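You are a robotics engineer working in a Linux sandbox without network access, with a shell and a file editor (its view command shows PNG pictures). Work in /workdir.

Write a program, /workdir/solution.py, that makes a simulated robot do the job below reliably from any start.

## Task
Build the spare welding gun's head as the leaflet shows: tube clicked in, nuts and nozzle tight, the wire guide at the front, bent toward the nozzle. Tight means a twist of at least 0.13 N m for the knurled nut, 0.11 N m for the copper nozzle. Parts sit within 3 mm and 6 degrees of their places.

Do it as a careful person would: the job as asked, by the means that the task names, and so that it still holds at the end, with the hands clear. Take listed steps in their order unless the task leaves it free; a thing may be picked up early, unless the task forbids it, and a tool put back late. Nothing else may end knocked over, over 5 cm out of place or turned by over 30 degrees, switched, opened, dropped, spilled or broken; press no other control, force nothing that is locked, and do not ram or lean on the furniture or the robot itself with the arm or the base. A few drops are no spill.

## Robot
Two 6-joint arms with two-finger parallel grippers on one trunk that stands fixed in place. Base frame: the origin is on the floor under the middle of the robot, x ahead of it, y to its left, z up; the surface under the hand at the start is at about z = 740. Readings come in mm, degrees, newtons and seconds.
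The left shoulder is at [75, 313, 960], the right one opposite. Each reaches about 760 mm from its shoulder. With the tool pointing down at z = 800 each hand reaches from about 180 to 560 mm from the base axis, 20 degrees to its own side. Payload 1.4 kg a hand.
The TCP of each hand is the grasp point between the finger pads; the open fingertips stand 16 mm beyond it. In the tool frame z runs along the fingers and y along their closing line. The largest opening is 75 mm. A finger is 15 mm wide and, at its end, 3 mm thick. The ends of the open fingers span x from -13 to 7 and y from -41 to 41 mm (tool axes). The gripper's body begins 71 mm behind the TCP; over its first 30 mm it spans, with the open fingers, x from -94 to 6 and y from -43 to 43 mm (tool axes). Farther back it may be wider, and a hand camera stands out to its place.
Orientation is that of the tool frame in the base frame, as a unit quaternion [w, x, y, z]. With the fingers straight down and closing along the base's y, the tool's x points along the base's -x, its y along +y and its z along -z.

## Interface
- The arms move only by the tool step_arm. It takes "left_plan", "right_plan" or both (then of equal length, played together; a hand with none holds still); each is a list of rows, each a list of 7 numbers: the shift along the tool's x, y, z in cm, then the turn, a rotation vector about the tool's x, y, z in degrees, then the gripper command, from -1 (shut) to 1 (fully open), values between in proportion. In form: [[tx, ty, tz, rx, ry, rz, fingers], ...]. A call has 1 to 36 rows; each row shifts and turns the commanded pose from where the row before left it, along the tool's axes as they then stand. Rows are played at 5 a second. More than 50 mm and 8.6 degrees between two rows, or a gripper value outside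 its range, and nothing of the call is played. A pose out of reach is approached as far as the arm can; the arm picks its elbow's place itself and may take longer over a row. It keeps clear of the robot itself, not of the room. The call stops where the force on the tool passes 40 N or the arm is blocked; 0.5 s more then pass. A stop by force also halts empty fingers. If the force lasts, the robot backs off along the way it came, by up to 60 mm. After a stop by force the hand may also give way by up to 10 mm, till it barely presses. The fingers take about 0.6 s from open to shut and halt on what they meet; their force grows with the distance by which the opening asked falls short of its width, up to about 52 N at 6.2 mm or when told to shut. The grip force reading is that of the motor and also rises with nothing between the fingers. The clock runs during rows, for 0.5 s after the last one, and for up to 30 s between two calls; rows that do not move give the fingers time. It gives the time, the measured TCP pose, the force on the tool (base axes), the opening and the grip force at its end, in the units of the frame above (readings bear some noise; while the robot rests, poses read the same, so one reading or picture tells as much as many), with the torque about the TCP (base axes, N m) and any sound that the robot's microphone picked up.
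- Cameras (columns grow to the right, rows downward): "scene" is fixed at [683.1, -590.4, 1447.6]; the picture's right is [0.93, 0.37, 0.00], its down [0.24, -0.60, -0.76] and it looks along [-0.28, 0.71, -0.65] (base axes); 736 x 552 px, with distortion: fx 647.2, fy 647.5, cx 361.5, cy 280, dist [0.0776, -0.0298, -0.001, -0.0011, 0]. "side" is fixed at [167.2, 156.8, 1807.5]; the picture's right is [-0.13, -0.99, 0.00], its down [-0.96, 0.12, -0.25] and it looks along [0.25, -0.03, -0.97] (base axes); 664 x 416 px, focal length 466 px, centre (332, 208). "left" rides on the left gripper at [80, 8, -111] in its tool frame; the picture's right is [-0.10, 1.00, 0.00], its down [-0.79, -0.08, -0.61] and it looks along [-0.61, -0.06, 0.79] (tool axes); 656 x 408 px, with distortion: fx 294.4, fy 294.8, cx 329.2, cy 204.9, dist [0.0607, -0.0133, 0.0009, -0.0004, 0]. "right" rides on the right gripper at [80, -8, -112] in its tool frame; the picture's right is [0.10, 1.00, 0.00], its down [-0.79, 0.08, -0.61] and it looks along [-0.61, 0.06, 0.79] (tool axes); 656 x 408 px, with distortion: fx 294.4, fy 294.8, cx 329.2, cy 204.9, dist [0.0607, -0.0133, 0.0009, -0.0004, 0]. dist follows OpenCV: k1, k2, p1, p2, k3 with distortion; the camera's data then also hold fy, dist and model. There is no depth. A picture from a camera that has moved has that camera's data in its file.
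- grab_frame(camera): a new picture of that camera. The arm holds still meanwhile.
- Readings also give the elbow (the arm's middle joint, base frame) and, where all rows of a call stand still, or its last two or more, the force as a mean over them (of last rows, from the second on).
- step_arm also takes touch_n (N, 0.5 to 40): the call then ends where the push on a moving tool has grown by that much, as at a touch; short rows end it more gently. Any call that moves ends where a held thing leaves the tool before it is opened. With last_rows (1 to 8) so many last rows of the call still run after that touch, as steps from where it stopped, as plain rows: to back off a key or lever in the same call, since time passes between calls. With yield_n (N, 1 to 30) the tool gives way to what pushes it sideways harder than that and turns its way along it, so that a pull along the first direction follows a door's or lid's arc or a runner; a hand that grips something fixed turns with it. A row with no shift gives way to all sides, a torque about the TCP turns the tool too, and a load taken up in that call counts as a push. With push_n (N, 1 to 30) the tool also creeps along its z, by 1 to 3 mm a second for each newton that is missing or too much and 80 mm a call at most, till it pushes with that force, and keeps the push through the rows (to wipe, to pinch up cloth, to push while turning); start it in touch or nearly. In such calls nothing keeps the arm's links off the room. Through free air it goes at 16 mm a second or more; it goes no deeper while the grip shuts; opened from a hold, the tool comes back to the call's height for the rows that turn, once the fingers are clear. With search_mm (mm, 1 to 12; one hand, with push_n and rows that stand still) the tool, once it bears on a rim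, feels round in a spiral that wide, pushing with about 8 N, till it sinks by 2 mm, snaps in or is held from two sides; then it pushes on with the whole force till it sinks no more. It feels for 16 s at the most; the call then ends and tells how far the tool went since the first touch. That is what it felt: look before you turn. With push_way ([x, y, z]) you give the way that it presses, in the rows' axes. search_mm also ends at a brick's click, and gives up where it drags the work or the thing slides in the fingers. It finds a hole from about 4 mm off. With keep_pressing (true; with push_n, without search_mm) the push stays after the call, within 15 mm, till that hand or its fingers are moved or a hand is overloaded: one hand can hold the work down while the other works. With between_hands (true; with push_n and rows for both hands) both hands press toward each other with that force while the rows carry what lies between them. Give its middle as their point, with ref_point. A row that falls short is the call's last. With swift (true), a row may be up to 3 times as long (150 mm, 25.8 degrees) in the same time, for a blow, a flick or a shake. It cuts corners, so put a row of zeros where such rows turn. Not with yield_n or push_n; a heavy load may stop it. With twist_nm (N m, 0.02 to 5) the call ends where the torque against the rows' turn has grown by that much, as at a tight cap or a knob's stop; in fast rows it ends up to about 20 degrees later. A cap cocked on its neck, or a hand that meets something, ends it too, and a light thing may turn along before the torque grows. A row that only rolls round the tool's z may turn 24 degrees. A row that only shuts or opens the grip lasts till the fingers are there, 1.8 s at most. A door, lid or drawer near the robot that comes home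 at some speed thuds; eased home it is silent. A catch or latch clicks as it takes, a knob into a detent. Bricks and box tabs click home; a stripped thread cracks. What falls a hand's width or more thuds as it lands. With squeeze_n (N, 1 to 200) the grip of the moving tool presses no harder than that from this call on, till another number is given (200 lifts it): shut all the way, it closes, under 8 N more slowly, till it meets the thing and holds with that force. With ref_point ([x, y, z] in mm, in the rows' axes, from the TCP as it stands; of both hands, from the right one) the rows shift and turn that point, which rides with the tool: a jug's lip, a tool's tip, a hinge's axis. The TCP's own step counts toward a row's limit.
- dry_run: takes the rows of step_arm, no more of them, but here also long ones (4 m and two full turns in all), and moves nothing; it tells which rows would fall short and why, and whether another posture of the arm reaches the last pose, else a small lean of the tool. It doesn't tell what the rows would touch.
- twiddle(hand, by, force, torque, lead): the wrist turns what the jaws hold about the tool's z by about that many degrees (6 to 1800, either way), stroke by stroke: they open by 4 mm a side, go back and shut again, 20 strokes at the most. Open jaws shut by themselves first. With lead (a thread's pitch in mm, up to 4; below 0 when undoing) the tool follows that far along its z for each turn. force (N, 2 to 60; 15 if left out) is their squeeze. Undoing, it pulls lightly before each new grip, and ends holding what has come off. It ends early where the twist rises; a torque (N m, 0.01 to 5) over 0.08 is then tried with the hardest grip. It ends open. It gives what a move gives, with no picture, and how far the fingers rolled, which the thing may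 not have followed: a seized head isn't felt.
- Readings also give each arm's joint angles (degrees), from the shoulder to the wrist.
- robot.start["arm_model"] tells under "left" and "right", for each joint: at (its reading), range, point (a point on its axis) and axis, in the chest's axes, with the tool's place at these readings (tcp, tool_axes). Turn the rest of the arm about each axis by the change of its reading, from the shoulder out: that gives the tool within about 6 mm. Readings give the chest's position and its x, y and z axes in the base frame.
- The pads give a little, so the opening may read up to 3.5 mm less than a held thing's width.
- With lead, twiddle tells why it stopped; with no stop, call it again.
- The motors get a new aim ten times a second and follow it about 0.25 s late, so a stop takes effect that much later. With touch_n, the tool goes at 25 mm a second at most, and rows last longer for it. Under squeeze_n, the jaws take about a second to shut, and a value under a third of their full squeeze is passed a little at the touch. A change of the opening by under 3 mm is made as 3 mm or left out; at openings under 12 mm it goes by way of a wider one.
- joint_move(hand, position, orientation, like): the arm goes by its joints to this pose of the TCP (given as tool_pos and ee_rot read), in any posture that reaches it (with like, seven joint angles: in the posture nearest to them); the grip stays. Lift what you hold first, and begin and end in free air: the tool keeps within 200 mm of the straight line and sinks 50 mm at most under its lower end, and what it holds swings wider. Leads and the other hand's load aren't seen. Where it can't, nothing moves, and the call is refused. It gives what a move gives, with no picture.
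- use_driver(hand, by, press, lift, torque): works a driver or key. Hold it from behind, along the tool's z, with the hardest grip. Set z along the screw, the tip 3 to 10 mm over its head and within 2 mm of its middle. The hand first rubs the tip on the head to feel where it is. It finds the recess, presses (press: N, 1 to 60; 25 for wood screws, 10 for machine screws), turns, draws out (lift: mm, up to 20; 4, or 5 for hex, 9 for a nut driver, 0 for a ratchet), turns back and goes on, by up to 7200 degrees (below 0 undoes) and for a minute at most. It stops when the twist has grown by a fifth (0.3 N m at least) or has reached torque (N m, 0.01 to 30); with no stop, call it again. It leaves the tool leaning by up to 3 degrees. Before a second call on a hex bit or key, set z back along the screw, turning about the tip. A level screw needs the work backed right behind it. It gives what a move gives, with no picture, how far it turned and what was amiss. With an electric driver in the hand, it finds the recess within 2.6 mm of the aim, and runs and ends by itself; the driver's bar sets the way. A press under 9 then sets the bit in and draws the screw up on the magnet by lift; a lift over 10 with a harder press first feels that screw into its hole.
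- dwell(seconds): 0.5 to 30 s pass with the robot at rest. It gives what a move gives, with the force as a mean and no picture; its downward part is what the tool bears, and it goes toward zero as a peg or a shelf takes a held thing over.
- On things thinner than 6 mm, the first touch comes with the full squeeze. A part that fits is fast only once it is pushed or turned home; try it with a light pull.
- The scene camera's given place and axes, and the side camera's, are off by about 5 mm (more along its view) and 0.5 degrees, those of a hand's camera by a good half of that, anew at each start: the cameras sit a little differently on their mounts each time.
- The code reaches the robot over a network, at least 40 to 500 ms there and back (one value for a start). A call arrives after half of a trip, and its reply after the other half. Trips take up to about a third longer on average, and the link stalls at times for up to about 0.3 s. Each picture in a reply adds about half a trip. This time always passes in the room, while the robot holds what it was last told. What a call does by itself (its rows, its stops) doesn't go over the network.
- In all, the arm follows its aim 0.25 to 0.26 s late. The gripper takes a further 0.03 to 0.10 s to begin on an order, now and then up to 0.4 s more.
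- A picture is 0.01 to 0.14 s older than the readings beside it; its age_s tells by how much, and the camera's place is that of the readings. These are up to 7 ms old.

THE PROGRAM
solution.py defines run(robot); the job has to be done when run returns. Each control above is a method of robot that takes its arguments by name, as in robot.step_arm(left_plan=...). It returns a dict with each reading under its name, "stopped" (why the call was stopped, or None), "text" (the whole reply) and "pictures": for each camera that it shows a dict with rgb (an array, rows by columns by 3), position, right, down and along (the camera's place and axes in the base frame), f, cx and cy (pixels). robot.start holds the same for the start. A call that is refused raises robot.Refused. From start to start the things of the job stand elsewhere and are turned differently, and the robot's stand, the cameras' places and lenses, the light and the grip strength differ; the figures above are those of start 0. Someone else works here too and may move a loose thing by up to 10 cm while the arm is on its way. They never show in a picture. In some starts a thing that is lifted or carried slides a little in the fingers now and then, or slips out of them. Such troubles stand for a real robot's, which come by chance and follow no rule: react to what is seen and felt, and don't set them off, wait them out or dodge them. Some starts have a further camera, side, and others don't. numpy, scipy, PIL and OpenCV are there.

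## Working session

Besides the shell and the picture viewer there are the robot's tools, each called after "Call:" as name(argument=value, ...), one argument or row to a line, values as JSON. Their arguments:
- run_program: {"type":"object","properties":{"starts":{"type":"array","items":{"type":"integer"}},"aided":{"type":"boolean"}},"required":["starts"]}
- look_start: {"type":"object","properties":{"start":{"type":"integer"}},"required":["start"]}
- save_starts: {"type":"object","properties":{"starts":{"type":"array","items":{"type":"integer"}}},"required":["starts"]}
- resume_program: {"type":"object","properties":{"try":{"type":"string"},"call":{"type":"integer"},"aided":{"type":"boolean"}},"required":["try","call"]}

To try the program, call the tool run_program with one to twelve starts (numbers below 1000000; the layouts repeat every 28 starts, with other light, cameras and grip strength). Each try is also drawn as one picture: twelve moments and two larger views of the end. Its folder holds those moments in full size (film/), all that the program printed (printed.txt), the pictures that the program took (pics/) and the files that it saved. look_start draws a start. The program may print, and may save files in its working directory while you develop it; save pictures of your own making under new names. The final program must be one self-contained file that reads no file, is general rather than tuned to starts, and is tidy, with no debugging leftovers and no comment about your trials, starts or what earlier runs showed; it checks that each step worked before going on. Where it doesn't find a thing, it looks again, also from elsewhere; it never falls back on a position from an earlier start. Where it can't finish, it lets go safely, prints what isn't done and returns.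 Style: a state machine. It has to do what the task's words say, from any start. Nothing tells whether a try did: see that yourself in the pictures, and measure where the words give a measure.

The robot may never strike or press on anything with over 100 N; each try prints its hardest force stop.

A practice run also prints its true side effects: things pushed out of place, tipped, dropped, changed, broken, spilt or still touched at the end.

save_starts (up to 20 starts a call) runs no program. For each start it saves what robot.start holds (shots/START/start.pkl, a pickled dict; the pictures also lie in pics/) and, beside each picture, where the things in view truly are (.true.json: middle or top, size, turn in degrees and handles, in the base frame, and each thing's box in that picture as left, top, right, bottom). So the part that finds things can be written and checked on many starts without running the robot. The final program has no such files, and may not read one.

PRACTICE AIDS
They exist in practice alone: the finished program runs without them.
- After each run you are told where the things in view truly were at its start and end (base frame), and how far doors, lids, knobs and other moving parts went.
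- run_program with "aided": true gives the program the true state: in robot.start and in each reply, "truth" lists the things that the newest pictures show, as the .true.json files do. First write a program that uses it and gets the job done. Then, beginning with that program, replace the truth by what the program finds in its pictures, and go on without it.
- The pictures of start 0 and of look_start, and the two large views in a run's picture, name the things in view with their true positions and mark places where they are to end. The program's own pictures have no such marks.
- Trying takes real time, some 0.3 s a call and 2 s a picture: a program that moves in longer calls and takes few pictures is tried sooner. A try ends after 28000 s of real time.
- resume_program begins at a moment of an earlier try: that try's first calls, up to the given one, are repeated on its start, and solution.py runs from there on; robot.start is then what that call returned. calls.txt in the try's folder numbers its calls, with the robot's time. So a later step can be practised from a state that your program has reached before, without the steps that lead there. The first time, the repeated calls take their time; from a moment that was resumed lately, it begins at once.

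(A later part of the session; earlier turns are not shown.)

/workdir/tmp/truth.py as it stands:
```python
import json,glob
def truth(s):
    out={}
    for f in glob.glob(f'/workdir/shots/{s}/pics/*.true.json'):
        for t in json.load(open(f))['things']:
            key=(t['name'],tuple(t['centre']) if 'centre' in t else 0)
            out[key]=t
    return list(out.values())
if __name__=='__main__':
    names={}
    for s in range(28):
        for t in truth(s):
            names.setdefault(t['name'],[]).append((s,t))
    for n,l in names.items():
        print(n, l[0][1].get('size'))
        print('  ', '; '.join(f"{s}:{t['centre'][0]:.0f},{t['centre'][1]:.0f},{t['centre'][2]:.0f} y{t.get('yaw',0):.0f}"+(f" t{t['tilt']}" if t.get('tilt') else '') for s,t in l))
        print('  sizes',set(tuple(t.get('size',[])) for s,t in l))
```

```bash
cd /workdir; cat src/g_job.py; cat dev/devtail.py; cat dev/lib.py
```

```text
# ---------------------------------------------------------------------------------------------
# The job
# ---------------------------------------------------------------------------------------------

SPOTS = [(0, 0), (0, 0)] + [(r * math.cos(a), r * math.sin(a)) for r, count in ((1.2, 6), (2.3, 10))
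                            for a in 2 * math.pi * (np.arange(count) * 0.382 % 1)]
DIAGONALS = [np.array([x, y]) / math.sqrt(2) for x in (-1, 1) for y in (-1, 1)]


def viewpoint(room, arm, target, distance, slant, swing=0.0):
    """Joint angles from which the camera sees a point ahead of the fingers, about as far and as slanted as asked."""
    far, tilt, aside = (a.ravel() for a in np.meshgrid(distance * np.array([0.85, 1, 1.15, 1.35, 1.6, 2]),
                                                       slant + np.arange(-20, 41, 10), swing + np.arange(-30, 31, 15)))
    away = np.asarray(target) - arm.home
    axes = tool_axes(math.degrees(math.atan2(away[1], away[0])) + aside, tilt - 19)
    tools = shift(*target) @ axes @ turn(1, -19) @ shift(z=-far) @ turn(1, 19) @ shift(*-arm.mount.pose[:3, 3])
    q = arm.joints(tools, 1)
    costs = np.abs(np.log(far / distance)) / 0.15 + np.abs(tilt - slant) / 10 + np.abs(aside - swing) / 15
    costs += 100 * (joint_room(q) < 4) + 100 * (tools[:, 2, 3] < 60)
    costs += 100 * (arm.clearance(q, FULL_GAP, room.obstacles(), 40) < 30)
    return q[costs.argmin()] if costs.min() < 100 else None


class Job:
    def __init__(self, robot):
        self.room = room = Room(robot)
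        self.gun = room.add(Thing("gun", gun_shape(), [(UPRIGHT, 360)]))
        self.leaflet = room.add(Thing("leaflet", leaflet_shape(), [(UPRIGHT, 360)]))
        self.block = room.add(Thing("block", block_shape(), [(UPRIGHT, 180)]))
        self.stand = room.add(Thing("stand", stand_shape(), [(UPRIGHT, 360)]))
        self.parts = [room.add(part) for part in parts_in_order()]
        self.tube, self.wire = (next(p for p in self.parts if p.kind == kind) for kind in ("tube", "wire"))
        self.gun.fitted = True
        self.plan = None

    def look_from(self, arm, *aim):
        q = viewpoint(self.room, arm, *aim)
        if q is None:
            return None
        arm.travel(q)
        return self.room.view(arm)

    def table_spots(self, arm):
        s = SIDE[arm.hand]
        return [apply(self.room.base.pose, (x, s * y, TABLE_HEIGHT)) for x, y in ((470, 60), (420, 350), (640, 230), (330, 80))]

    def find_gun(self, arm):
        room = self.room
        for k, spot in enumerate(self.table_spots(arm) * 2):
            view = self.look_from(arm, (0, 0, 40) if self.gun.known else spot, 450, 40, (0, 15, -15)[k % 3])
            found = view and view.measure_jaws() and view.find(self.gun, self.gun.rests)
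            if not found or view.merit < 0.35:
                continue
            if not self.gun.known:
                base = inverse(found[0]) @ room.base.pose
                about_gun = adjoint(inverse(base))
                room.belief.reset(room.base, base, about_gun @ variances(50, 50, 3, 0.1, 0.1, 12) @ about_gun.T)
            self.gun.known = True
            if view.measure(self.gun, found[1]):
                return view
        raise Trouble("the gun was not found")

    def refresh(self, view, things=None):
        """Measures all that the picture should show; gives the things that were seen."""
        seen = []
        for thing in sorted(things or [self.gun] + self.parts, key=lambda t: not t.fitted):
            if thing.known and view.showing(thing) >= 25 and view.measure(thing):
                seen.append(thing)
        return seen

    def put(self, thing, pose, slide, spin):
        self.room.belief.reset(thing.node, pose, on_table(pose, slide, spin))
        thing.known = True

    def search(self, view, all_rests=False):
        """Looks in a picture for all that is not known yet."""
        if not self.leaflet.known:
            pose = view.find_sheet(self.leaflet, LEAFLET_WIDTH)
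            if pose is not None:
                self.put(self.leaflet, pose, 0, 0)
        if not self.block.known:
            found = view.find(self.stand, self.stand.rests)
            if found:
                self.put(self.stand, found[0], 30, 12)
                if view.measure(self.stand, found[1], 0.6):
                    self.put(self.block, self.stand.pose, 0, 0)
                    self.put(self.tube, self.stand.pose @ shift(*TUBE_IN_BLOCK), 4, 0)
                    self.put(self.wire, self.stand.pose @ shift(*WIRE_IN_BLOCK), 4, 5)
                self.stand.known = False
        for part in self.parts:
            rests = part.rests[:None if all_rests else {"nozzle": 2, "tube": 0, "wire": 0}.get(part.kind, 1)]
            found = not part.known and rests and view.find(part, rests)
            if found:
                self.put(part, found[0], 30, 12)
                part.known = view.measure(part, found[1], 0.62)

    def survey(self, arm):
        self.search(self.find_gun(arm))
        for distance, slant, swing in ((300, 55, -35), (260, 75, 0), (300, 55, 35)):
            view = self.look_from(arm, (0, 0, 60), distance, slant, swing)
            if view:
                view.measure_jaws()
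                self.refresh(view)
                self.search(view)
        for spot in self.table_spots(arm)[1:3]:
            view = self.look_from(arm, spot, 400, 30)
            if view:
                self.refresh(view)
                self.search(view)
        arm.park()

    def check(self, arm):
        """Takes a picture from where the arm is and measures all that it shows."""
        return self.refresh(self.room.view(arm))

    def take(self, part, plan):
        arm = plan.arm
        arm.opening = min(plan.width + JAW_ROOM, FULL_GAP)
        arm.travel(arm.joints(part.pose @ plan.grasp @ shift(z=-STANDOFF)))
        if part not in self.check(arm):
            raise Trouble(f"the {part.name} is not where it was")
        tool = part.pose @ plan.grasp
        arm.glide(tool @ shift(z=-14))
        arm.settle(tool @ shift(z=-14), 1.0, 3.0)
        arm.glide(tool, pace=8)
        arm.settle(tool, 1.5, 1.0)
        arm.set_opening(0, squeeze_n=30)
        arm.still(2)
        if abs(arm.gap - plan.width + 1) > 3.5:
            raise Trouble(f"the {part.name} is not between the fingers")
        off = untwist(inverse(part.pose @ plan.grasp) @ arm.tool) * [1, 0, 1, 0, 1, 0]
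        grasp = plan.grasp @ twist(off)
        self.room.belief.reset(part.node, inverse(grasp), adjoint(grasp) @ variances(1.5, 0.3, 1.5, 0.7, 3, 0.7) @ adjoint(grasp).T)
        part.holder, arm.load = arm, part
        arm.glide(shift(z=30) @ arm.tool)

    def hold_at(self, part, pose):
        """The tool pose that brings a held part to a pose."""
        return pose @ inverse(part.node.pose)

    def let_go(self, part, opening):
        arm = part.holder
        pose = part.pose
        arm.set_opening(opening)
        part.holder = arm.load = None
        self.room.belief.reset(part.node, pose, variances(1, 1, 1, 1, 1, 1))

    def sunk(self, part, pose):
        return pose[2, 3] - part.pose[2, 3]

    def sight(self, arm, part):
        """Measures the head as it is so far, and one part."""
        return self.refresh(self.room.view(arm), [t for t in [self.gun] + self.parts if t.fitted or t is part])

    def enter(self, part, mouth):
        """Sets a held part down on the mouth of its place, at spot after spot, until it goes in.
        It comes from the same side each time, which takes up the play of the joints."""
        arm, gain = part.holder, 0.8
        away = mouth[:2, 3] - arm.home[:2]
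        side = np.array([-away[1], away[0]]) / norm(away)

        def at(spot, z):
            return self.hold_at(part, shift(*spot, z) @ mouth)

        for spot in np.array(SPOTS):
            for _ in range(4):
                arm.glide(at(spot, 10), at(spot + 7 * side, 10), at(spot, 8), at(spot, 4), pace=6, gain=gain)
                self.sight(arm, part); fits(["gun", part.name])
                off, gain = part.pose[:3, 3] - mouth[:3, 3] - (*spot, 4), 0.7
                show(arm, part, mouth, "hover")
                if norm(off[:2]) < 0.9 and abs(off[2]) < 2.5:
                    break
            gain = 0.0
            arm.glide(at(spot, -5), pace=2, gain=0.4)
            show(arm, part, mouth, "land")
            if 0.8 < self.sunk(part, mouth) < 3:
                arm.glide(at(spot, -8), pace=2, gain=0)
                show(arm, part, mouth, "more")
            if self.sunk(part, mouth) > 2.8:
                return True
        return False

    def lower(self, part, goal, ledge):
        """Slides a part that has entered down to its place; false if it sticks. Down to the height
        of a ledge it leans into a corner of its holes, which keeps its lower rim off the ledge."""
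        arm, gain = part.holder, 0.0
        corners = sorted(DIAGONALS, key=lambda d: d @ (arm.home[:2] - goal[:2, 3]))
        tries = [(corners[k], tilt) for tilt in (2.0, 1.2, 3.0) for k in (0, 1, 0, 2)]
        corner, tilt = tries.pop(0)
        leaning = -self.sunk(part, goal) > ledge - 3

        def at(z):
            pose = shift(z=z) @ goal
            lean_over = twist([*2.5 * corner, 0, -tilt * corner[1], tilt * corner[0], 0])
            return self.hold_at(part, shift(*pose[:3, 3]) @ lean_over @ shift(*-pose[:3, 3]) @ pose if leaning else pose)

        while True:
            left = -self.sunk(part, goal)
            aim = max(left - 11, -4)
            arm.glide(at(left), at(aim), pace=4, gain=gain)
            show(arm, part, goal, "down")
            left, gain = -self.sunk(part, goal), 0.0 if leaning else 0.5
            if left < 1.8:
                return True
            leaning = left > ledge - 3
            if left - aim > 5:
                if not tries:
                    return False
                (corner, tilt), leaning, gain = tries.pop(0), True, 0.0
                arm.glide(at(left + 7), pace=8, gain=0)

# ---- development only
import pickle, time, os
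np.set_printoptions(precision=2,suppress=True,linewidth=200)
DEV=dict(calls=0,views=[],t0=time.time())
_call=Room.call
def _count(self,name,**kw):
    DEV['calls']+=1; r=_call(self,name,**kw); self.readings.pop('pictures',None)
    if r.get('stopped'): print(f"   [{DEV['calls']}] stopped:",r['stopped'])
    for line in r['text'].split('\n'):
        if any(w in line.lower() for w in ('sound','click','thud','crack','heard','microphone')): print(f"   [{DEV['calls']}] !!",line)
    return r
Room.call=_count
_view=Room.view
def _keep(self,arm):
    reply=self.call("grab_frame",camera=arm.hand); data=reply["pictures"][arm.hand]
    DEV['views'].append(dict(data=data,hand=arm.hand,call=DEV['calls'],readings=dict(self.readings),fits=[]))
    return View(data,arm,self.belief,self.things,self.arms)
Room.view=_keep
_measure=View.measure
def _logm(self,thing,*a,**k):
    before=inverse(self.arm.tool)@thing.pose; ok=_measure(self,thing,*a,**k); m=self.last
    d=(self.arm.tool[:3,:3]@((inverse(self.arm.tool)@thing.pose)[:3,3]-before[:3,3]))
    DEV['views'][-1]['fits'].append((thing.name,m.pose,ok,m.quality,m.colour,m.shown,m.samples,d))
    return ok
View.measure=_logm
def fits(names=None):
    v=DEV['views'][-1]; print(f"  view {len(DEV['views'])-1} {v['hand']}:",'; '.join(f"{f[0][:9]}{'' if f[2] else ' FAIL'} q{f[3]:.2f} c{f[4]:.2f} n{f[6]} d{f[7].round(1)}" for f in v['fits'] if names is None or f[0] in names))
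def checkpoint(job,name):
    robot=job.room.robot; job.room.robot=None
    pickle.dump((job,DEV['calls']),open(f'ck_{name}.pkl','wb')); job.room.robot=robot
    print(f"== checkpoint {name} call {DEV['calls']} t={job.room.readings['t']} real={time.time()-DEV['t0']:.0f}")
def restore(robot,path):
    import sys
    class U(pickle.Unpickler):
        def find_class(self,m,n): return globals()[n] if n in globals() and isinstance(globals()[n],type) and not m.startswith(('numpy','scipy','builtins')) else super().find_class(m,n)
    job,DEV['calls']=U(open(path,'rb')).load(); job.room.robot=robot; return job
def dump(): pickle.dump(DEV['views'],open('views.pkl','wb')); pickle.dump(LOG,open('log.pkl','wb'))
def _register():
    import sys,types
    m=types.ModuleType('soldev'); sys.modules['soldev']=m
    for n,c in list(globals().items()):
        if isinstance(c,type) and c.__module__==Room.__module__ and c is not Room: c.__module__='soldev'; setattr(m,n,c)
    Room.__module__='soldev'; m.Room=Room
_register()

LOG=[]
def show(arm,part,goal,tag=''):
    d=untwist(inverse(goal)@part.pose); L=arm.poses(arm.command)[-1]; lead=L[:3,3]-arm.tool[:3,3]
    LOG.append(dict(tag=tag,hand=arm.hand,cmd=arm.command,q=arm.q,F=arm.reading('wrist_force'),M=arm.reading('moment'),off=d))
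    print(f"[{DEV['calls']}] {tag:7s} off {d.round(1)} lead {lead.round(1)} F {arm.reading('wrist_force')}")
_play=Arm.play
def _logp(self,path,*a,**k):
    r=_play(self,path,*a,**k)
    LOG.append(dict(tag='play',call=DEV['calls'],hand=self.hand,cmd=self.command,q=self.q,j=np.delete(self.reading('joint angles'),2),F=self.reading('wrist_force'),M=self.reading('moment'),stop=r,load=self.load is not None,path=np.array(path)))
    return r
Arm.play=_logp
def seen(job,arm,part,ref):
    "vision-only pose of the held part against the gun"
    v=job.room.view(arm); v._screen_for(job.gun); m=Match(v,job.gun.shape,*v.spread(job.gun.chain())); v._screen_for(part); n=Match(v,part.shape,*v.spread(part.chain()))
    d=untwist(inverse(ref)@inverse(m.pose)@n.pose); e=untwist(inverse(ref)@inverse(m.pose)@inverse(arm.camera)@part.pose)
    print(f"        seen {d.round(1)}  gun only {e.round(1)}")
def tru(room,name,near=None):
    T=[t for t in room.readings.get('truth',[]) if t['name']==name]
    if near is not None and T: T=[min(T,key=lambda t:norm(np.array(t['centre'][:2])-near))]
    return ' | '.join(f"{t['centre']} yaw {t['yaw']} tilt {t['tilt']} z {t['foot_top_z']}" for t in T)
def wr(arm,tag=''):
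    print(f"[{DEV['calls']}] {tag:7s} tcp {arm.tool[:3,3].round(1)} F {arm.reading('wrist_force')} M {arm.reading('moment')} gap {arm.gap} {arm.reading('finger_force')}")
import glob,sys,pickle,time,os
_src=''.join(open(f).read() for f in sorted(glob.glob('/workdir/src/*.py')))
open('/workdir/tmp/all.py','w').write(_src)
exec(compile(_src,'/workdir/tmp/all.py','exec'))
sys.path[:0]=['/workdir/tmp','/workdir/dev']
from truth import truth
from show import load,tile,crop,plot
np.set_printoptions(precision=2,suppress=True,linewidth=200)
def start(s): return pickle.load(open(f'/workdir/shots/{s}/start.pkl','rb'))
def overlay(pic,items,f=3,box=None,pad=12):
    P=[pic.edge_model(sh,M)[0] for sh,M in items]; A=np.vstack(P)
    if box is None:
        if not len(A): return pic.rgb[::-1,::-1].copy()
        lo=np.maximum(A.min(0)-pad,0).astype(int); hi=np.minimum(A.max(0)+pad,pic.size).astype(int)
    else: lo=np.array(box[:2]); hi=np.array(box[2:])
    if f>20: f=f/max(hi-lo)
    im=cv2.resize(pic.rgb[lo[1]:hi[1],lo[0]:hi[0]],None,fx=f,fy=f,interpolation=cv2.INTER_CUBIC)
    for u in A: cv2.circle(im,tuple(np.round(((u-lo+.5)*f-.5)*16).astype(int)),14,(255,0,255),-1,cv2.LINE_AA,4)
    return np.ascontiguousarray(im[::-1,::-1])
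def views(run,st='*'): return pickle.load(open(glob.glob(f'/workdir/runs/{int(run):03d}_start{st}/views.pkl')[0],'rb'))
SH={t.name:t.shape for t in parts_in_order()}; SH.update(gun=gun_shape(),leaflet=leaflet_shape(),block=block_shape(),stand=stand_shape())
def vshow(V,idx,n=3,scale=.66,box=None,names=None,marks=True):
    ims=[]
    for i in idx:
        v=V[i]; p=Picture(v['data']); items=[(SH[f[0]],f[1]) for f in v['fits'] if marks and (names is None or f[0] in names)]
        im=overlay(p,items or [(OPEN_JAWS,shift(z=-500))],scale,box=box or (0,0,656,408)); cv2.putText(im,f"{i} {v['hand'][0]}",(2,14),0,.5,(0,255,255),1); ims.append(im)
    tile(ims,n)
PAL=dict(green=(0,200,0),blue=(0,80,255),red=(255,0,0),copper=(255,130,0),brass=(255,255,0),grey=(150,200,255),dark=(160,0,160),wood=(70,70,70))
def cmap(p):
    im=sum(p.colours[c][...,None]*np.array(v) for c,v in PAL.items()); im=np.maximum(im,p.colours['white'][...,None]*255)
    return np.clip(im,0,255).astype(np.uint8)[::-1,::-1]
def load_ck(path):
    class U(pickle.Unpickler):
        def find_class(self,m,n): return globals()[n] if m=='soldev' else super().find_class(m,n)
    return U(open(path,'rb')).load()[0]
def gun_in_base(s):
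    T=truth(s); tube=[t for t in T if t['name']=='scale tube']; wire=[t for t in T if t['name']=='wire guide']
    t=tube[0]; G=shift(t['centre'][0],t['centre'][1],740)@turn(2,t['yaw'])
    return G@shift(-250,15,0)
class Fake:
    def __init__(s,st): s.start=start(st)
def true_job(s):
    job=Job(Fake(s)); room=job.room; G=gun_in_base(s); room.base.pose=inverse(G); job.gun.known=True
    T=truth(s); used=[]
    for part in job.parts:
        t=[t for t in T if t['name']==part.name and t not in used][0]; used.append(t)
        R=turn(2,t['yaw'])@turn(0,t['tilt'] if t['tilt']>20 else 0); c=part.shape.corners; mid=(c.min(0)+c.max(0))/2
        P=inverse(G)@shift(*t['centre'])@R@shift(*-mid)
        if part.kind not in('tube','wire'): P=shift(z=-part.shape.height(P))@P
        job.put(part,P,0,0)
    job.put(job.block,shift(250,20),0,0)
    L=[t for t in T if 'leaflet' in t['name']]
    job.put(job.leaflet,shift(50,max(200,max(p.pose[1,3] for p in job.parts)+65)),0,0)
    job.ground=[p.pose[:2,3].copy() for p in job.parts]+[np.zeros(2)]
    return job
```

View /workdir/start0/pics/000_scene.png

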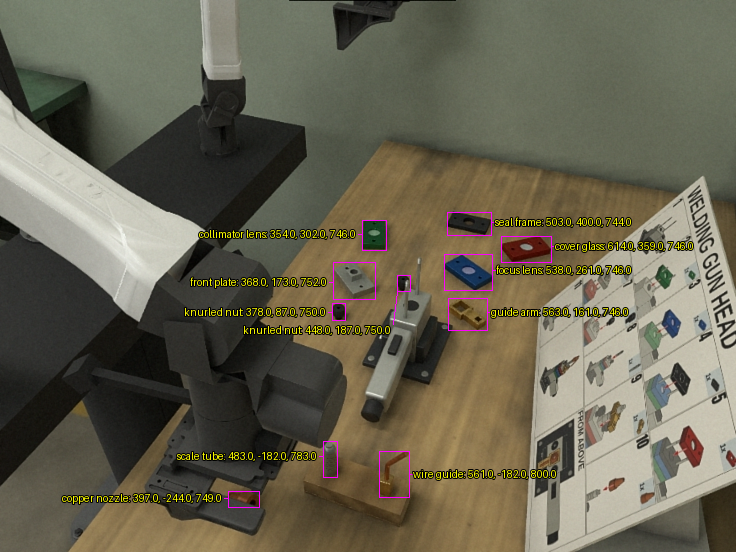

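```bash
cd /workdir; ls runs; ls tmp | head -80; cat dev/p1.py dev/p2.py dev/p3.py; cat dev/show.py; cat tmp/truth.py 2>/dev/null | head -30
```

```text
003_start2
004_start0
005_start0
006_start14
007_start14
008_start14
009_start0
009_start14
010_start0
010_start14
011_start0
012_start0
013_start0
014_start0
015_start0
016_start0
017_start0
018_start0
019_start0
020_start0
021_start0
022_start0
023_start0
024_start0
025_start0
026_start0
027_start0
028_start0
029_start0
030_start0
031_start0
B6.pkl
B6_1.0.pkl
B6_2.2.pkl
L6.pkl
a.png
all.py
b.png
kin.py
o1
o2
ov0.png
ov1.png
ov2.png
p1a.txt
p1b.txt
src_ctx3
truth.py
v.py
exec(open('/workdir/dev/lib.py').read())
for s in map(int,sys.argv[1:]):
    job=true_job(s); room=job.room; out=[]; t0=time.time()
    for part in job.parts:
        move,cost,way=next_move(room,part,table_stops(room,part,job.ground))
        d=''
        for a,b,k in way:
            sk=a.skews[a.costs[:,k].argmin(),k]
            d+=f"{a.arm.hand[0].upper()}{180-lean(b.tools[b.costs[:,k].argmin(),k]):.0f}"+('x' if part.widths[k]>50 else '')+('o' if part.kind=='plate' and part.holds[k][0,3]<-9 else '')+('/'*int(sk/12))
        out.append(f"{part.name[:2]} {cost-9:3.0f} {d:8s}")
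        job.put(part,part.place,0,0); part.fitted=True
    print(f"{s:2d}",'|'.join(out),f"{time.time()-t0:.0f}s",flush=True)
exec(open('/workdir/dev/lib.py').read())
bad=[(1,1),(22,8),(11,0),(10,8)]
for s,i in bad:
    job=true_job(s); room=job.room
    for p in job.parts[:i]: job.put(p,p.place,0,0)
    part=job.parts[i]; B=apply(inverse(room.base.pose),part.pose[:3,3]); txt=''
    for arm in room.arms:
        d=part.pose[:2,3]-arm.home[:2]; az=math.degrees(math.atan2(d[1],d[0]))
        r=Reach(room,arm,part,part.pose,0,SKEWED); ok=np.isfinite(r.costs); n0=ok.sum()
        txt+=f" | {arm.hand[0]} D {norm(d):.0f} rel {(heading(part.pose)-az+90)%180-90:4.0f} ik {n0}"
        if n0:
            tools=r.tools[ok]; q=arm.joints(tools); gaps=r.openings[ok]
            per={t.name[:4]:arm.clearance(q,gaps,apply(t.pose,t.shape.skin[0]),12) for t in room.things if t.known}
            per['table']=2*arm.height(q,gaps)-1.5; per['up']=joint_room(arm.joints(shift(z=10)@tools))-2.2; per['back']=joint_room(arm.joints(tools@shift(z=-40)))-2.2
            best=np.min(list(per.values()),0).argmax()
            txt+=f" tilt {180-lean(tools[best]):.0f} "+' '.join(f"{k}:{v[best]:.1f}" for k,v in per.items() if v[best]<1.5)
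    L=[t for t in truth(s) if 'leaflet' in t['name']]
    print(s,part.name[:5],'G',part.pose[:2,3].round(),txt,[t['centre'] for t in L])
exec(open('/workdir/dev/lib.py').read())
for s,i in [(1,1),(22,8)]:
    job=true_job(s); room=job.room
    for p in job.parts[:i]: job.put(p,p.place,0,0)
    part=job.parts[i]
    for arm in room.arms:
        r=Reach(room,arm,part,part.pose,0,SKEWED); ok=np.isfinite(r.costs); tools=r.tools[ok]; gaps=r.openings[ok]
        pts=np.vstack([room.obstacles(part),apply(part.pose,part.shape.skin[0])])
        st=[arm.joints(T) for T in (tools,shift(z=10)@tools,tools@shift(z=-40),tools@shift(z=-20),shift(z=40)@tools)]
        cl=np.array([arm.clearance(q,gaps,pts,12) for q in st]).T; jr=np.array([joint_room(q) for q in st]).T; h=arm.height(st[0],gaps)
        k=np.argsort(-np.minimum(np.minimum(cl[:,0],2*h-1.5),jr[:,0]-2))[:4]
        for j in k: print(s,arm.hand,round(180-lean(tools[j])),r.skews[ok][j],gaps[j],part.holds[np.nonzero(ok)[1][j]][:3,3],cl[j],jr[j],h[j].round(1))
import pickle,sys,cv2,numpy as np
def load(run): 
    import glob
    return pickle.load(open(glob.glob(f'/workdir/runs/{int(run):03d}_*/log.pkl')[0],'rb'))
def tile(ims,n,out='/workdir/tmp/a.png'):
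    H=max(i.shape[0] for i in ims);W=max(i.shape[1] for i in ims)
    ims=[cv2.copyMakeBorder(i,0,H-i.shape[0],0,W-i.shape[1],cv2.BORDER_CONSTANT) for i in ims]
    while len(ims)%n: ims.append(np.zeros_like(ims[0]))
    cv2.imwrite(out,np.vstack([np.hstack(ims[i:i+n]) for i in range(0,len(ims),n)])[:,:,::-1])
def crop(im,x,y,w,h,f,flip=False):
    c=cv2.getRectSubPix(np.ascontiguousarray(im),(w,h),(float(x)-.5*(w%2==0),float(y)-.5*(h%2==0)))
    c=cv2.resize(c,None,fx=f,fy=f,interpolation=cv2.INTER_CUBIC)
    return np.ascontiguousarray(c[::-1,::-1]) if flip else c
def rect(pic,Tc,o,ex,ey,ru,rv,sc,step=10):
    "rectify onto plane o+u*ex+v*ey (v up)"
    from vis0 import app,inv
    u=np.arange(ru[0],ru[1],1/sc); v=np.arange(rv[1],rv[0],-1/sc)
    X=np.array(o,float)+u[None,:,None]*np.array(ex)+v[:,None,None]*np.array(ey)
    uv=pic.px(app(inv(Tc),X)).astype(np.float32); im=cv2.remap(pic.rgb,uv[...,0],uv[...,1],cv2.INTER_CUBIC)
    im=np.clip(255*(im/200.)**0.75,0,255).astype(np.uint8)
    for a in range(int(np.ceil(ru[0]/step))*step,int(ru[1]),step):
        x=int(round((a-ru[0])*sc))
        if a%(2*step)==0: cv2.putText(im,str(a),(x-8,10),0,.35,(255,255,0),1)
        for b in range(int(np.ceil(rv[0]/step))*step,int(rv[1]),step):
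            y=int(round((rv[1]-b)*sc)); cv2.circle(im,(x,y),1,(255,0,255),-1)
            if b%(2*step)==0: cv2.putText(im,str(b),(0,y+3),0,.35,(255,255,0),1)
    return im
def plot(x,y,c=None,title='',W=300,H=220,line=False):
    im=np.full((H,W,3),255,np.uint8); x=np.asarray(x,float); y=np.asarray(y,float)
    x0,x1,y0,y1=x.min(),x.max()+1e-6,y.min(),y.max()+1e-6
    P=np.c_[30+(x-x0)/(x1-x0)*(W-40),H-18-(y-y0)/(y1-y0)*(H-40)].astype(int)
    if line: cv2.polylines(im,[P.astype(np.int32)],False,(160,160,160),1)
    for i,p in enumerate(P): cv2.circle(im,tuple(int(v) for v in p),2 if line else 3,(0,0,0) if c is None else {1:(220,0,0),-1:(0,0,255),0:(0,160,0)}[int(c[i])],-1)
    for t,p in ((title,(60,12)),(f'{y1:.2f}',(0,22)),(f'{y0:.2f}',(0,H-18)),(f'{x0:.1f}',(25,H-3)),(f'{x1:.1f}',(W-40,H-3))): cv2.putText(im,t,p,0,.38,(0,0,0),1)
    cv2.rectangle(im,(0,0),(W-1,H-1),(0,0,0)); return im
import json,glob
def truth(s):
    out={}
    for f in glob.glob(f'/workdir/shots/{s}/pics/*.true.json'):
        for t in json.load(open(f))['things']:
            key=(t['name'],tuple(t['centre']) if 'centre' in t else 0)
            out[key]=t
    return list(out.values())
if __name__=='__main__':
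    names={}
    for s in range(28):
        for t in truth(s):
            names.setdefault(t['name'],[]).append((s,t))
    for n,l in names.items():
        print(n, l[0][1].get('size'))
        print('  ', '; '.join(f"{s}:{t['centre'][0]:.0f},{t['centre'][1]:.0f},{t['centre'][2]:.0f} y{t.get('yaw',0):.0f}"+(f" t{t['tilt']}" if t.get('tilt') else '') for s,t in l))
        print('  sizes',set(tuple(t.get('size',[])) for s,t in l))
```

```bash
cd /workdir; cat dev/n2.py dev/n3.py dev/n5.py dev/n6.py dev/t2.py dev/t3.py dev/w3.py
```

```text
def run(robot):
    job=restore(robot,'/workdir/runs/022_start0/ck_p4.pkl'); room=job.room
    try:
        part=job.parts[5]; arm=room.arms[0]
        keep=np.array([abs(lean(g)-150)<1 and abs(norm(g[:3,3]-[0,0,15])-8.2)<1.5 for g in part.grasps])
        part.grasps,part.widths,part.costs=part.grasps[keep],part.widths[keep],part.costs[keep]; print(keep.sum())
        plan=direct_plan(room,part,part.pose,part.place,part.rise); arm=plan.arm
        print(part.name,arm.hand,plan.width,untwist(plan.grasp),lean(plan.goal@plan.grasp),heading(plan.goal@plan.grasp@turn(1,180)))
        job.take(part,plan); top=shift(z=plan.rise)@plan.goal
        arm.travel(arm.joints(job.hold_at(part,shift(z=20)@top)))
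        job.plan=plan
        checkpoint(job,'n0')
        mouth=top; gain=.8
        away = mouth[:2, 3] - arm.home[:2]; side = np.array([-away[1], away[0]]) / norm(away)
        at=lambda spot,z: job.hold_at(part, shift(*spot, z) @ mouth); spot=np.zeros(2)
        for _ in range(4):
            arm.glide(at(spot, 10), at(spot + 7 * side, 10), at(spot, 8), at(spot, 4), pace=6, gain=gain)
            job.sight(arm, part); fits(["gun", part.name,'front plate']); print(tru(room,part.name,(498,90)))
            off, gain = part.pose[:3, 3] - mouth[:3, 3] - (*spot, 4), 0.7
            show(arm, part, mouth, "hover")
            if norm(off[:2]) < 0.9 and abs(off[2]) < 2.5: break
        arm.glide(at(spot, -5), pace=2, gain=0.4); show(arm, part, mouth, "land")
        job.sight(arm, part); fits(["gun", part.name]); print(tru(room,part.name,(498,90))); show(arm, part, mouth, "land")
        arm.glide(at(spot, -5), pace=2, gain=0,push=4); show(arm, part, mouth, "push")
        job.sight(arm, part); fits(["gun", part.name]); print(tru(room,part.name,(498,90))); show(arm, part, mouth, "land")
        checkpoint(job,'n1')
    finally: dump()
def run(robot):
    job=restore(robot,'/workdir/runs/023_start0/ck_n1.pkl'); room=job.room
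    try:
        part=job.parts[5]; arm=part.holder; c=part.place[:3,3]*[1,1,0]
        def look(tag,pic=True):
            if pic: job.sight(arm,part)
            wr(arm,tag)
            if pic: print('          ',tru(room,part.name,(498,94)),'est',part.pose[:3,3].round(1))
        arm.glide(job.hold_at(part,shift(z=4)@part.place),gain=.5,push=3); look('centre')
        arm.glide(arm.poses(arm.aim)[-1],gain=0,push=0)
        job.let_go(part,36); arm.glide(arm.tool@shift(z=-STANDOFF))
        tilt=25
        G=tool_axes(0,tilt)@shift(z=-16); G=shift(x=5*math.sin(tilt*RAD),z=13-FINGERS[1].height(G))@G
        at=lambda a,z=2: shift(z=z)@part.place@turn(2,a)@G
        arm.opening=30
        arm.travel(arm.joints(shift(z=25)@at(90))); look('above'); fits()
        arm.glide(shift(z=12)@at(90)); arm.settle(shift(z=12)@at(90),1,2); arm.glide(at(90)); arm.settle(at(90),1,1); look('at')
        checkpoint(job,'n2')
        for k in range(5):
            arm.set_opening(0,squeeze_n=15); 
            if k<2: look('shut',False)
            arm.glide(*[at(a) for a in range(80,-1,-10)],gain=0); look('turn')
            arm.set_opening(30)
            arm.glide(*[at(a) for a in range(10,91,10)],gain=0); look('back',k<2)
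        checkpoint(job,'n3')
    finally: dump()
def run(robot):
    job=restore(robot,'/workdir/runs/025_start0/ck_n3.pkl'); room=job.room
    try:
        part=job.parts[5]; arm=room.arms[0]
        tilt=25
        G=tool_axes(0,tilt)@shift(z=-16); G=shift(x=5*math.sin(tilt*RAD),z=13-FINGERS[1].height(G))@G
        at=lambda a,z=1: shift(z=z)@part.place@turn(2,a)@G
        for k in range(22):
            arm.set_opening(0,squeeze_n=15); m0=arm.reading('moment')[2]
            s=arm.glide(*[at(a) for a in range(80,-1,-10)],gain=0,twist_nm=0.1); m1=arm.reading('moment')[2]; az=heading(arm.tool@turn(1,180+tilt)); z=arm.tool[2,3]
            room.view(arm); print(k,DEV['calls'],m0,m1,round(az),round(z,1),tru(room,part.name,(498,94)))
            if s: checkpoint(job,f'k{k}')
            arm.set_opening(30)
            arm.glide(*[at(a) for a in range(int(az)+5,90,10)],at(90),gain=0)
            if k%4==3: checkpoint(job,f'b{k}')
    finally: dump()
def run(robot):
    job=restore(robot,'/workdir/runs/026_start0/ck_k16.pkl'); room=job.room
    try:
        part=job.parts[5]; arm=room.arms[0]; tilt=25
        G=tool_axes(0,tilt)@shift(z=-16); G=shift(x=5*math.sin(tilt*RAD),z=13-FINGERS[1].height(G))@G
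        at=lambda a,z=1: shift(z=z)@part.place@turn(2,a)@G
        a=20
        for rep in range(2):
            arm.set_opening(30,squeeze_n=200); arm.glide(*[at(b) for b in range(a+10,101,10)],gain=0); arm.settle(at(100),1,1)
            arm.set_opening(0); 
            for a in range(92,10,-8):
                s=arm.glide(at(a),gain=0); room.call('dwell',seconds=1)
                m=arm.reading('moment'); F=arm.reading('wrist_force'); az=heading(arm.tool@turn(1,180+tilt))
                room.view(arm); print(a,round(az,1),m,F,arm.gap,tru(room,part.name,(498,94))[21:32])
    finally: dump()
def run(robot):
    job=restore(robot,'/workdir/runs/026_start0/ck_k16.pkl'); room=job.room
    try:
        part=job.parts[5]; arm=room.arms[0]
        arm.set_opening(36); arm.glide(arm.tool@shift(z=-STANDOFF)); part.fitted=True; room.belief.reset(part.node,part.place,variances(.4,.4,1.5,.6,.6,.6))
        part=job.tube
        plan=direct_plan(room,part,part.pose,part.place,part.rise); arm=plan.arm
        for a in room.arms:
            if a is not arm: a.park()
        print(part.name,arm.hand,plan.width,untwist(plan.grasp),lean(plan.goal@plan.grasp),heading(plan.goal@plan.grasp@turn(1,180)))
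        job.take(part,plan); top=shift(z=plan.rise)@plan.goal; arm.set_opening(0,squeeze_n=200)
        arm.travel(arm.joints(job.hold_at(part,shift(z=20)@top)))
        job.plan=plan
        checkpoint(job,'t0')
        mouth=top; gain=.8
        away = mouth[:2, 3] - arm.home[:2]; side = np.array([-away[1], away[0]]) / norm(away)
        at=lambda spot,z: job.hold_at(part, shift(*spot, z) @ mouth); spot=np.zeros(2)
        for _ in range(4):
            arm.glide(at(spot, 10), at(spot + 7 * side, 10), at(spot, 8), at(spot, 4), pace=6, gain=gain)
            job.sight(arm, part); fits(["gun", part.name,'front plate']); print(tru(room,part.name))
            off, gain = part.pose[:3, 3] - mouth[:3, 3] - (*spot, 4), 0.7
            show(arm, part, mouth, "hover")
            if norm(off[:2]) < 0.9 and abs(off[2]) < 2.5: break
        checkpoint(job,'t1')
        arm.glide(at(spot, -5), pace=2, gain=0.4); show(arm, part, mouth, "land")
        job.sight(arm, part); print(tru(room,part.name))
    finally: dump()
def run(robot):
    job=restore(robot,'/workdir/runs/029_start0/ck_t1.pkl'); room=job.room
    try:
        part=job.tube; arm=part.holder; plan=job.plan; mouth=shift(z=plan.rise)@plan.goal
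        at=lambda spot,z: job.hold_at(part, shift(*spot, z) @ mouth)
        arm.glide(at((0,0), -2), pace=2, gain=0.4); show(arm, part, mouth, "land")
        way=(arm.tool[:3,:3].T@-EZ).tolist()
        arm.still(3,push_n=25,search_mm=5,push_way=way); print(room.readings['text'][:700]); show(arm, part, mouth, "search")
        job.sight(arm, part); print(tru(room,part.name)); show(arm, part, mouth, "seen")
        arm.still(3); show(arm, part, mouth, "still")
    finally: dump()
from lib import *
class Fake:
    def __init__(s,r): s.start=r
def test(data,r,h):
    job=Job(Fake(r)); room=job.room; arm=room.arms[HANDS.index(h)]
    v=View(data,arm,room.belief,room.things,room.arms); out=[]; t0=time.time(); v.measure_jaws()
    f=v.find(job.gun,job.gun.rests)
    if f:
        base=inverse(f[0])@room.base.pose; room.belief.reset(room.base,base,adjoint(inverse(base))@variances(50,50,3,.1,.1,12)@adjoint(inverse(base)).T)
        job.gun.known=v.measure(job.gun,f[1]); out.append(f'gun m{v.merit:.2f} q{v.last.quality:.2f}')
        L=v.find_sheet(job.leaflet,420)
        if L is not None: job.leaflet.node.pose=L; job.leaflet.known=True; out.append(f'leaflet {L[:2,3].round()} {heading(L):.0f}')
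    for t in job.parts[::-1]:
        f=v.find(t,t.rests if t.kind=='nozzle' else t.rests[:1])
        if f:
            room.belief.reset(t.node,f[0],on_table(f[0],30,12)); t.known=v.measure(t,f[1]); out.append(f"{t.name[:6]} m{v.merit:.2f} q{v.last.quality:.2f}")
            if t.kind=='wire': job.block.node.pose=t.pose@shift(0,-35,-8); job.block.known=True
    print(f'{time.time()-t0:.1f}s',' | '.join(out)); v.screens=[]; back=inverse(arm.camera)
    return overlay(v,[(t.shape,back@t.pose) for t in room.things if t.known] or [(OPEN_JAWS,back@arm.tool)],.66,box=(0,0,656,408))
if __name__=='__main__':
    V=views(9,14)+views(9,0)
    ims=[test(V[i]['data'],V[i]['readings'],'right') for i in (0,1,7,11,12,13,14,15,17)]
    for s in (1,7,4):
        d=start(s); ims.append(test(d['pictures']['left'],d,'left'))
    tile(ims,3)
```

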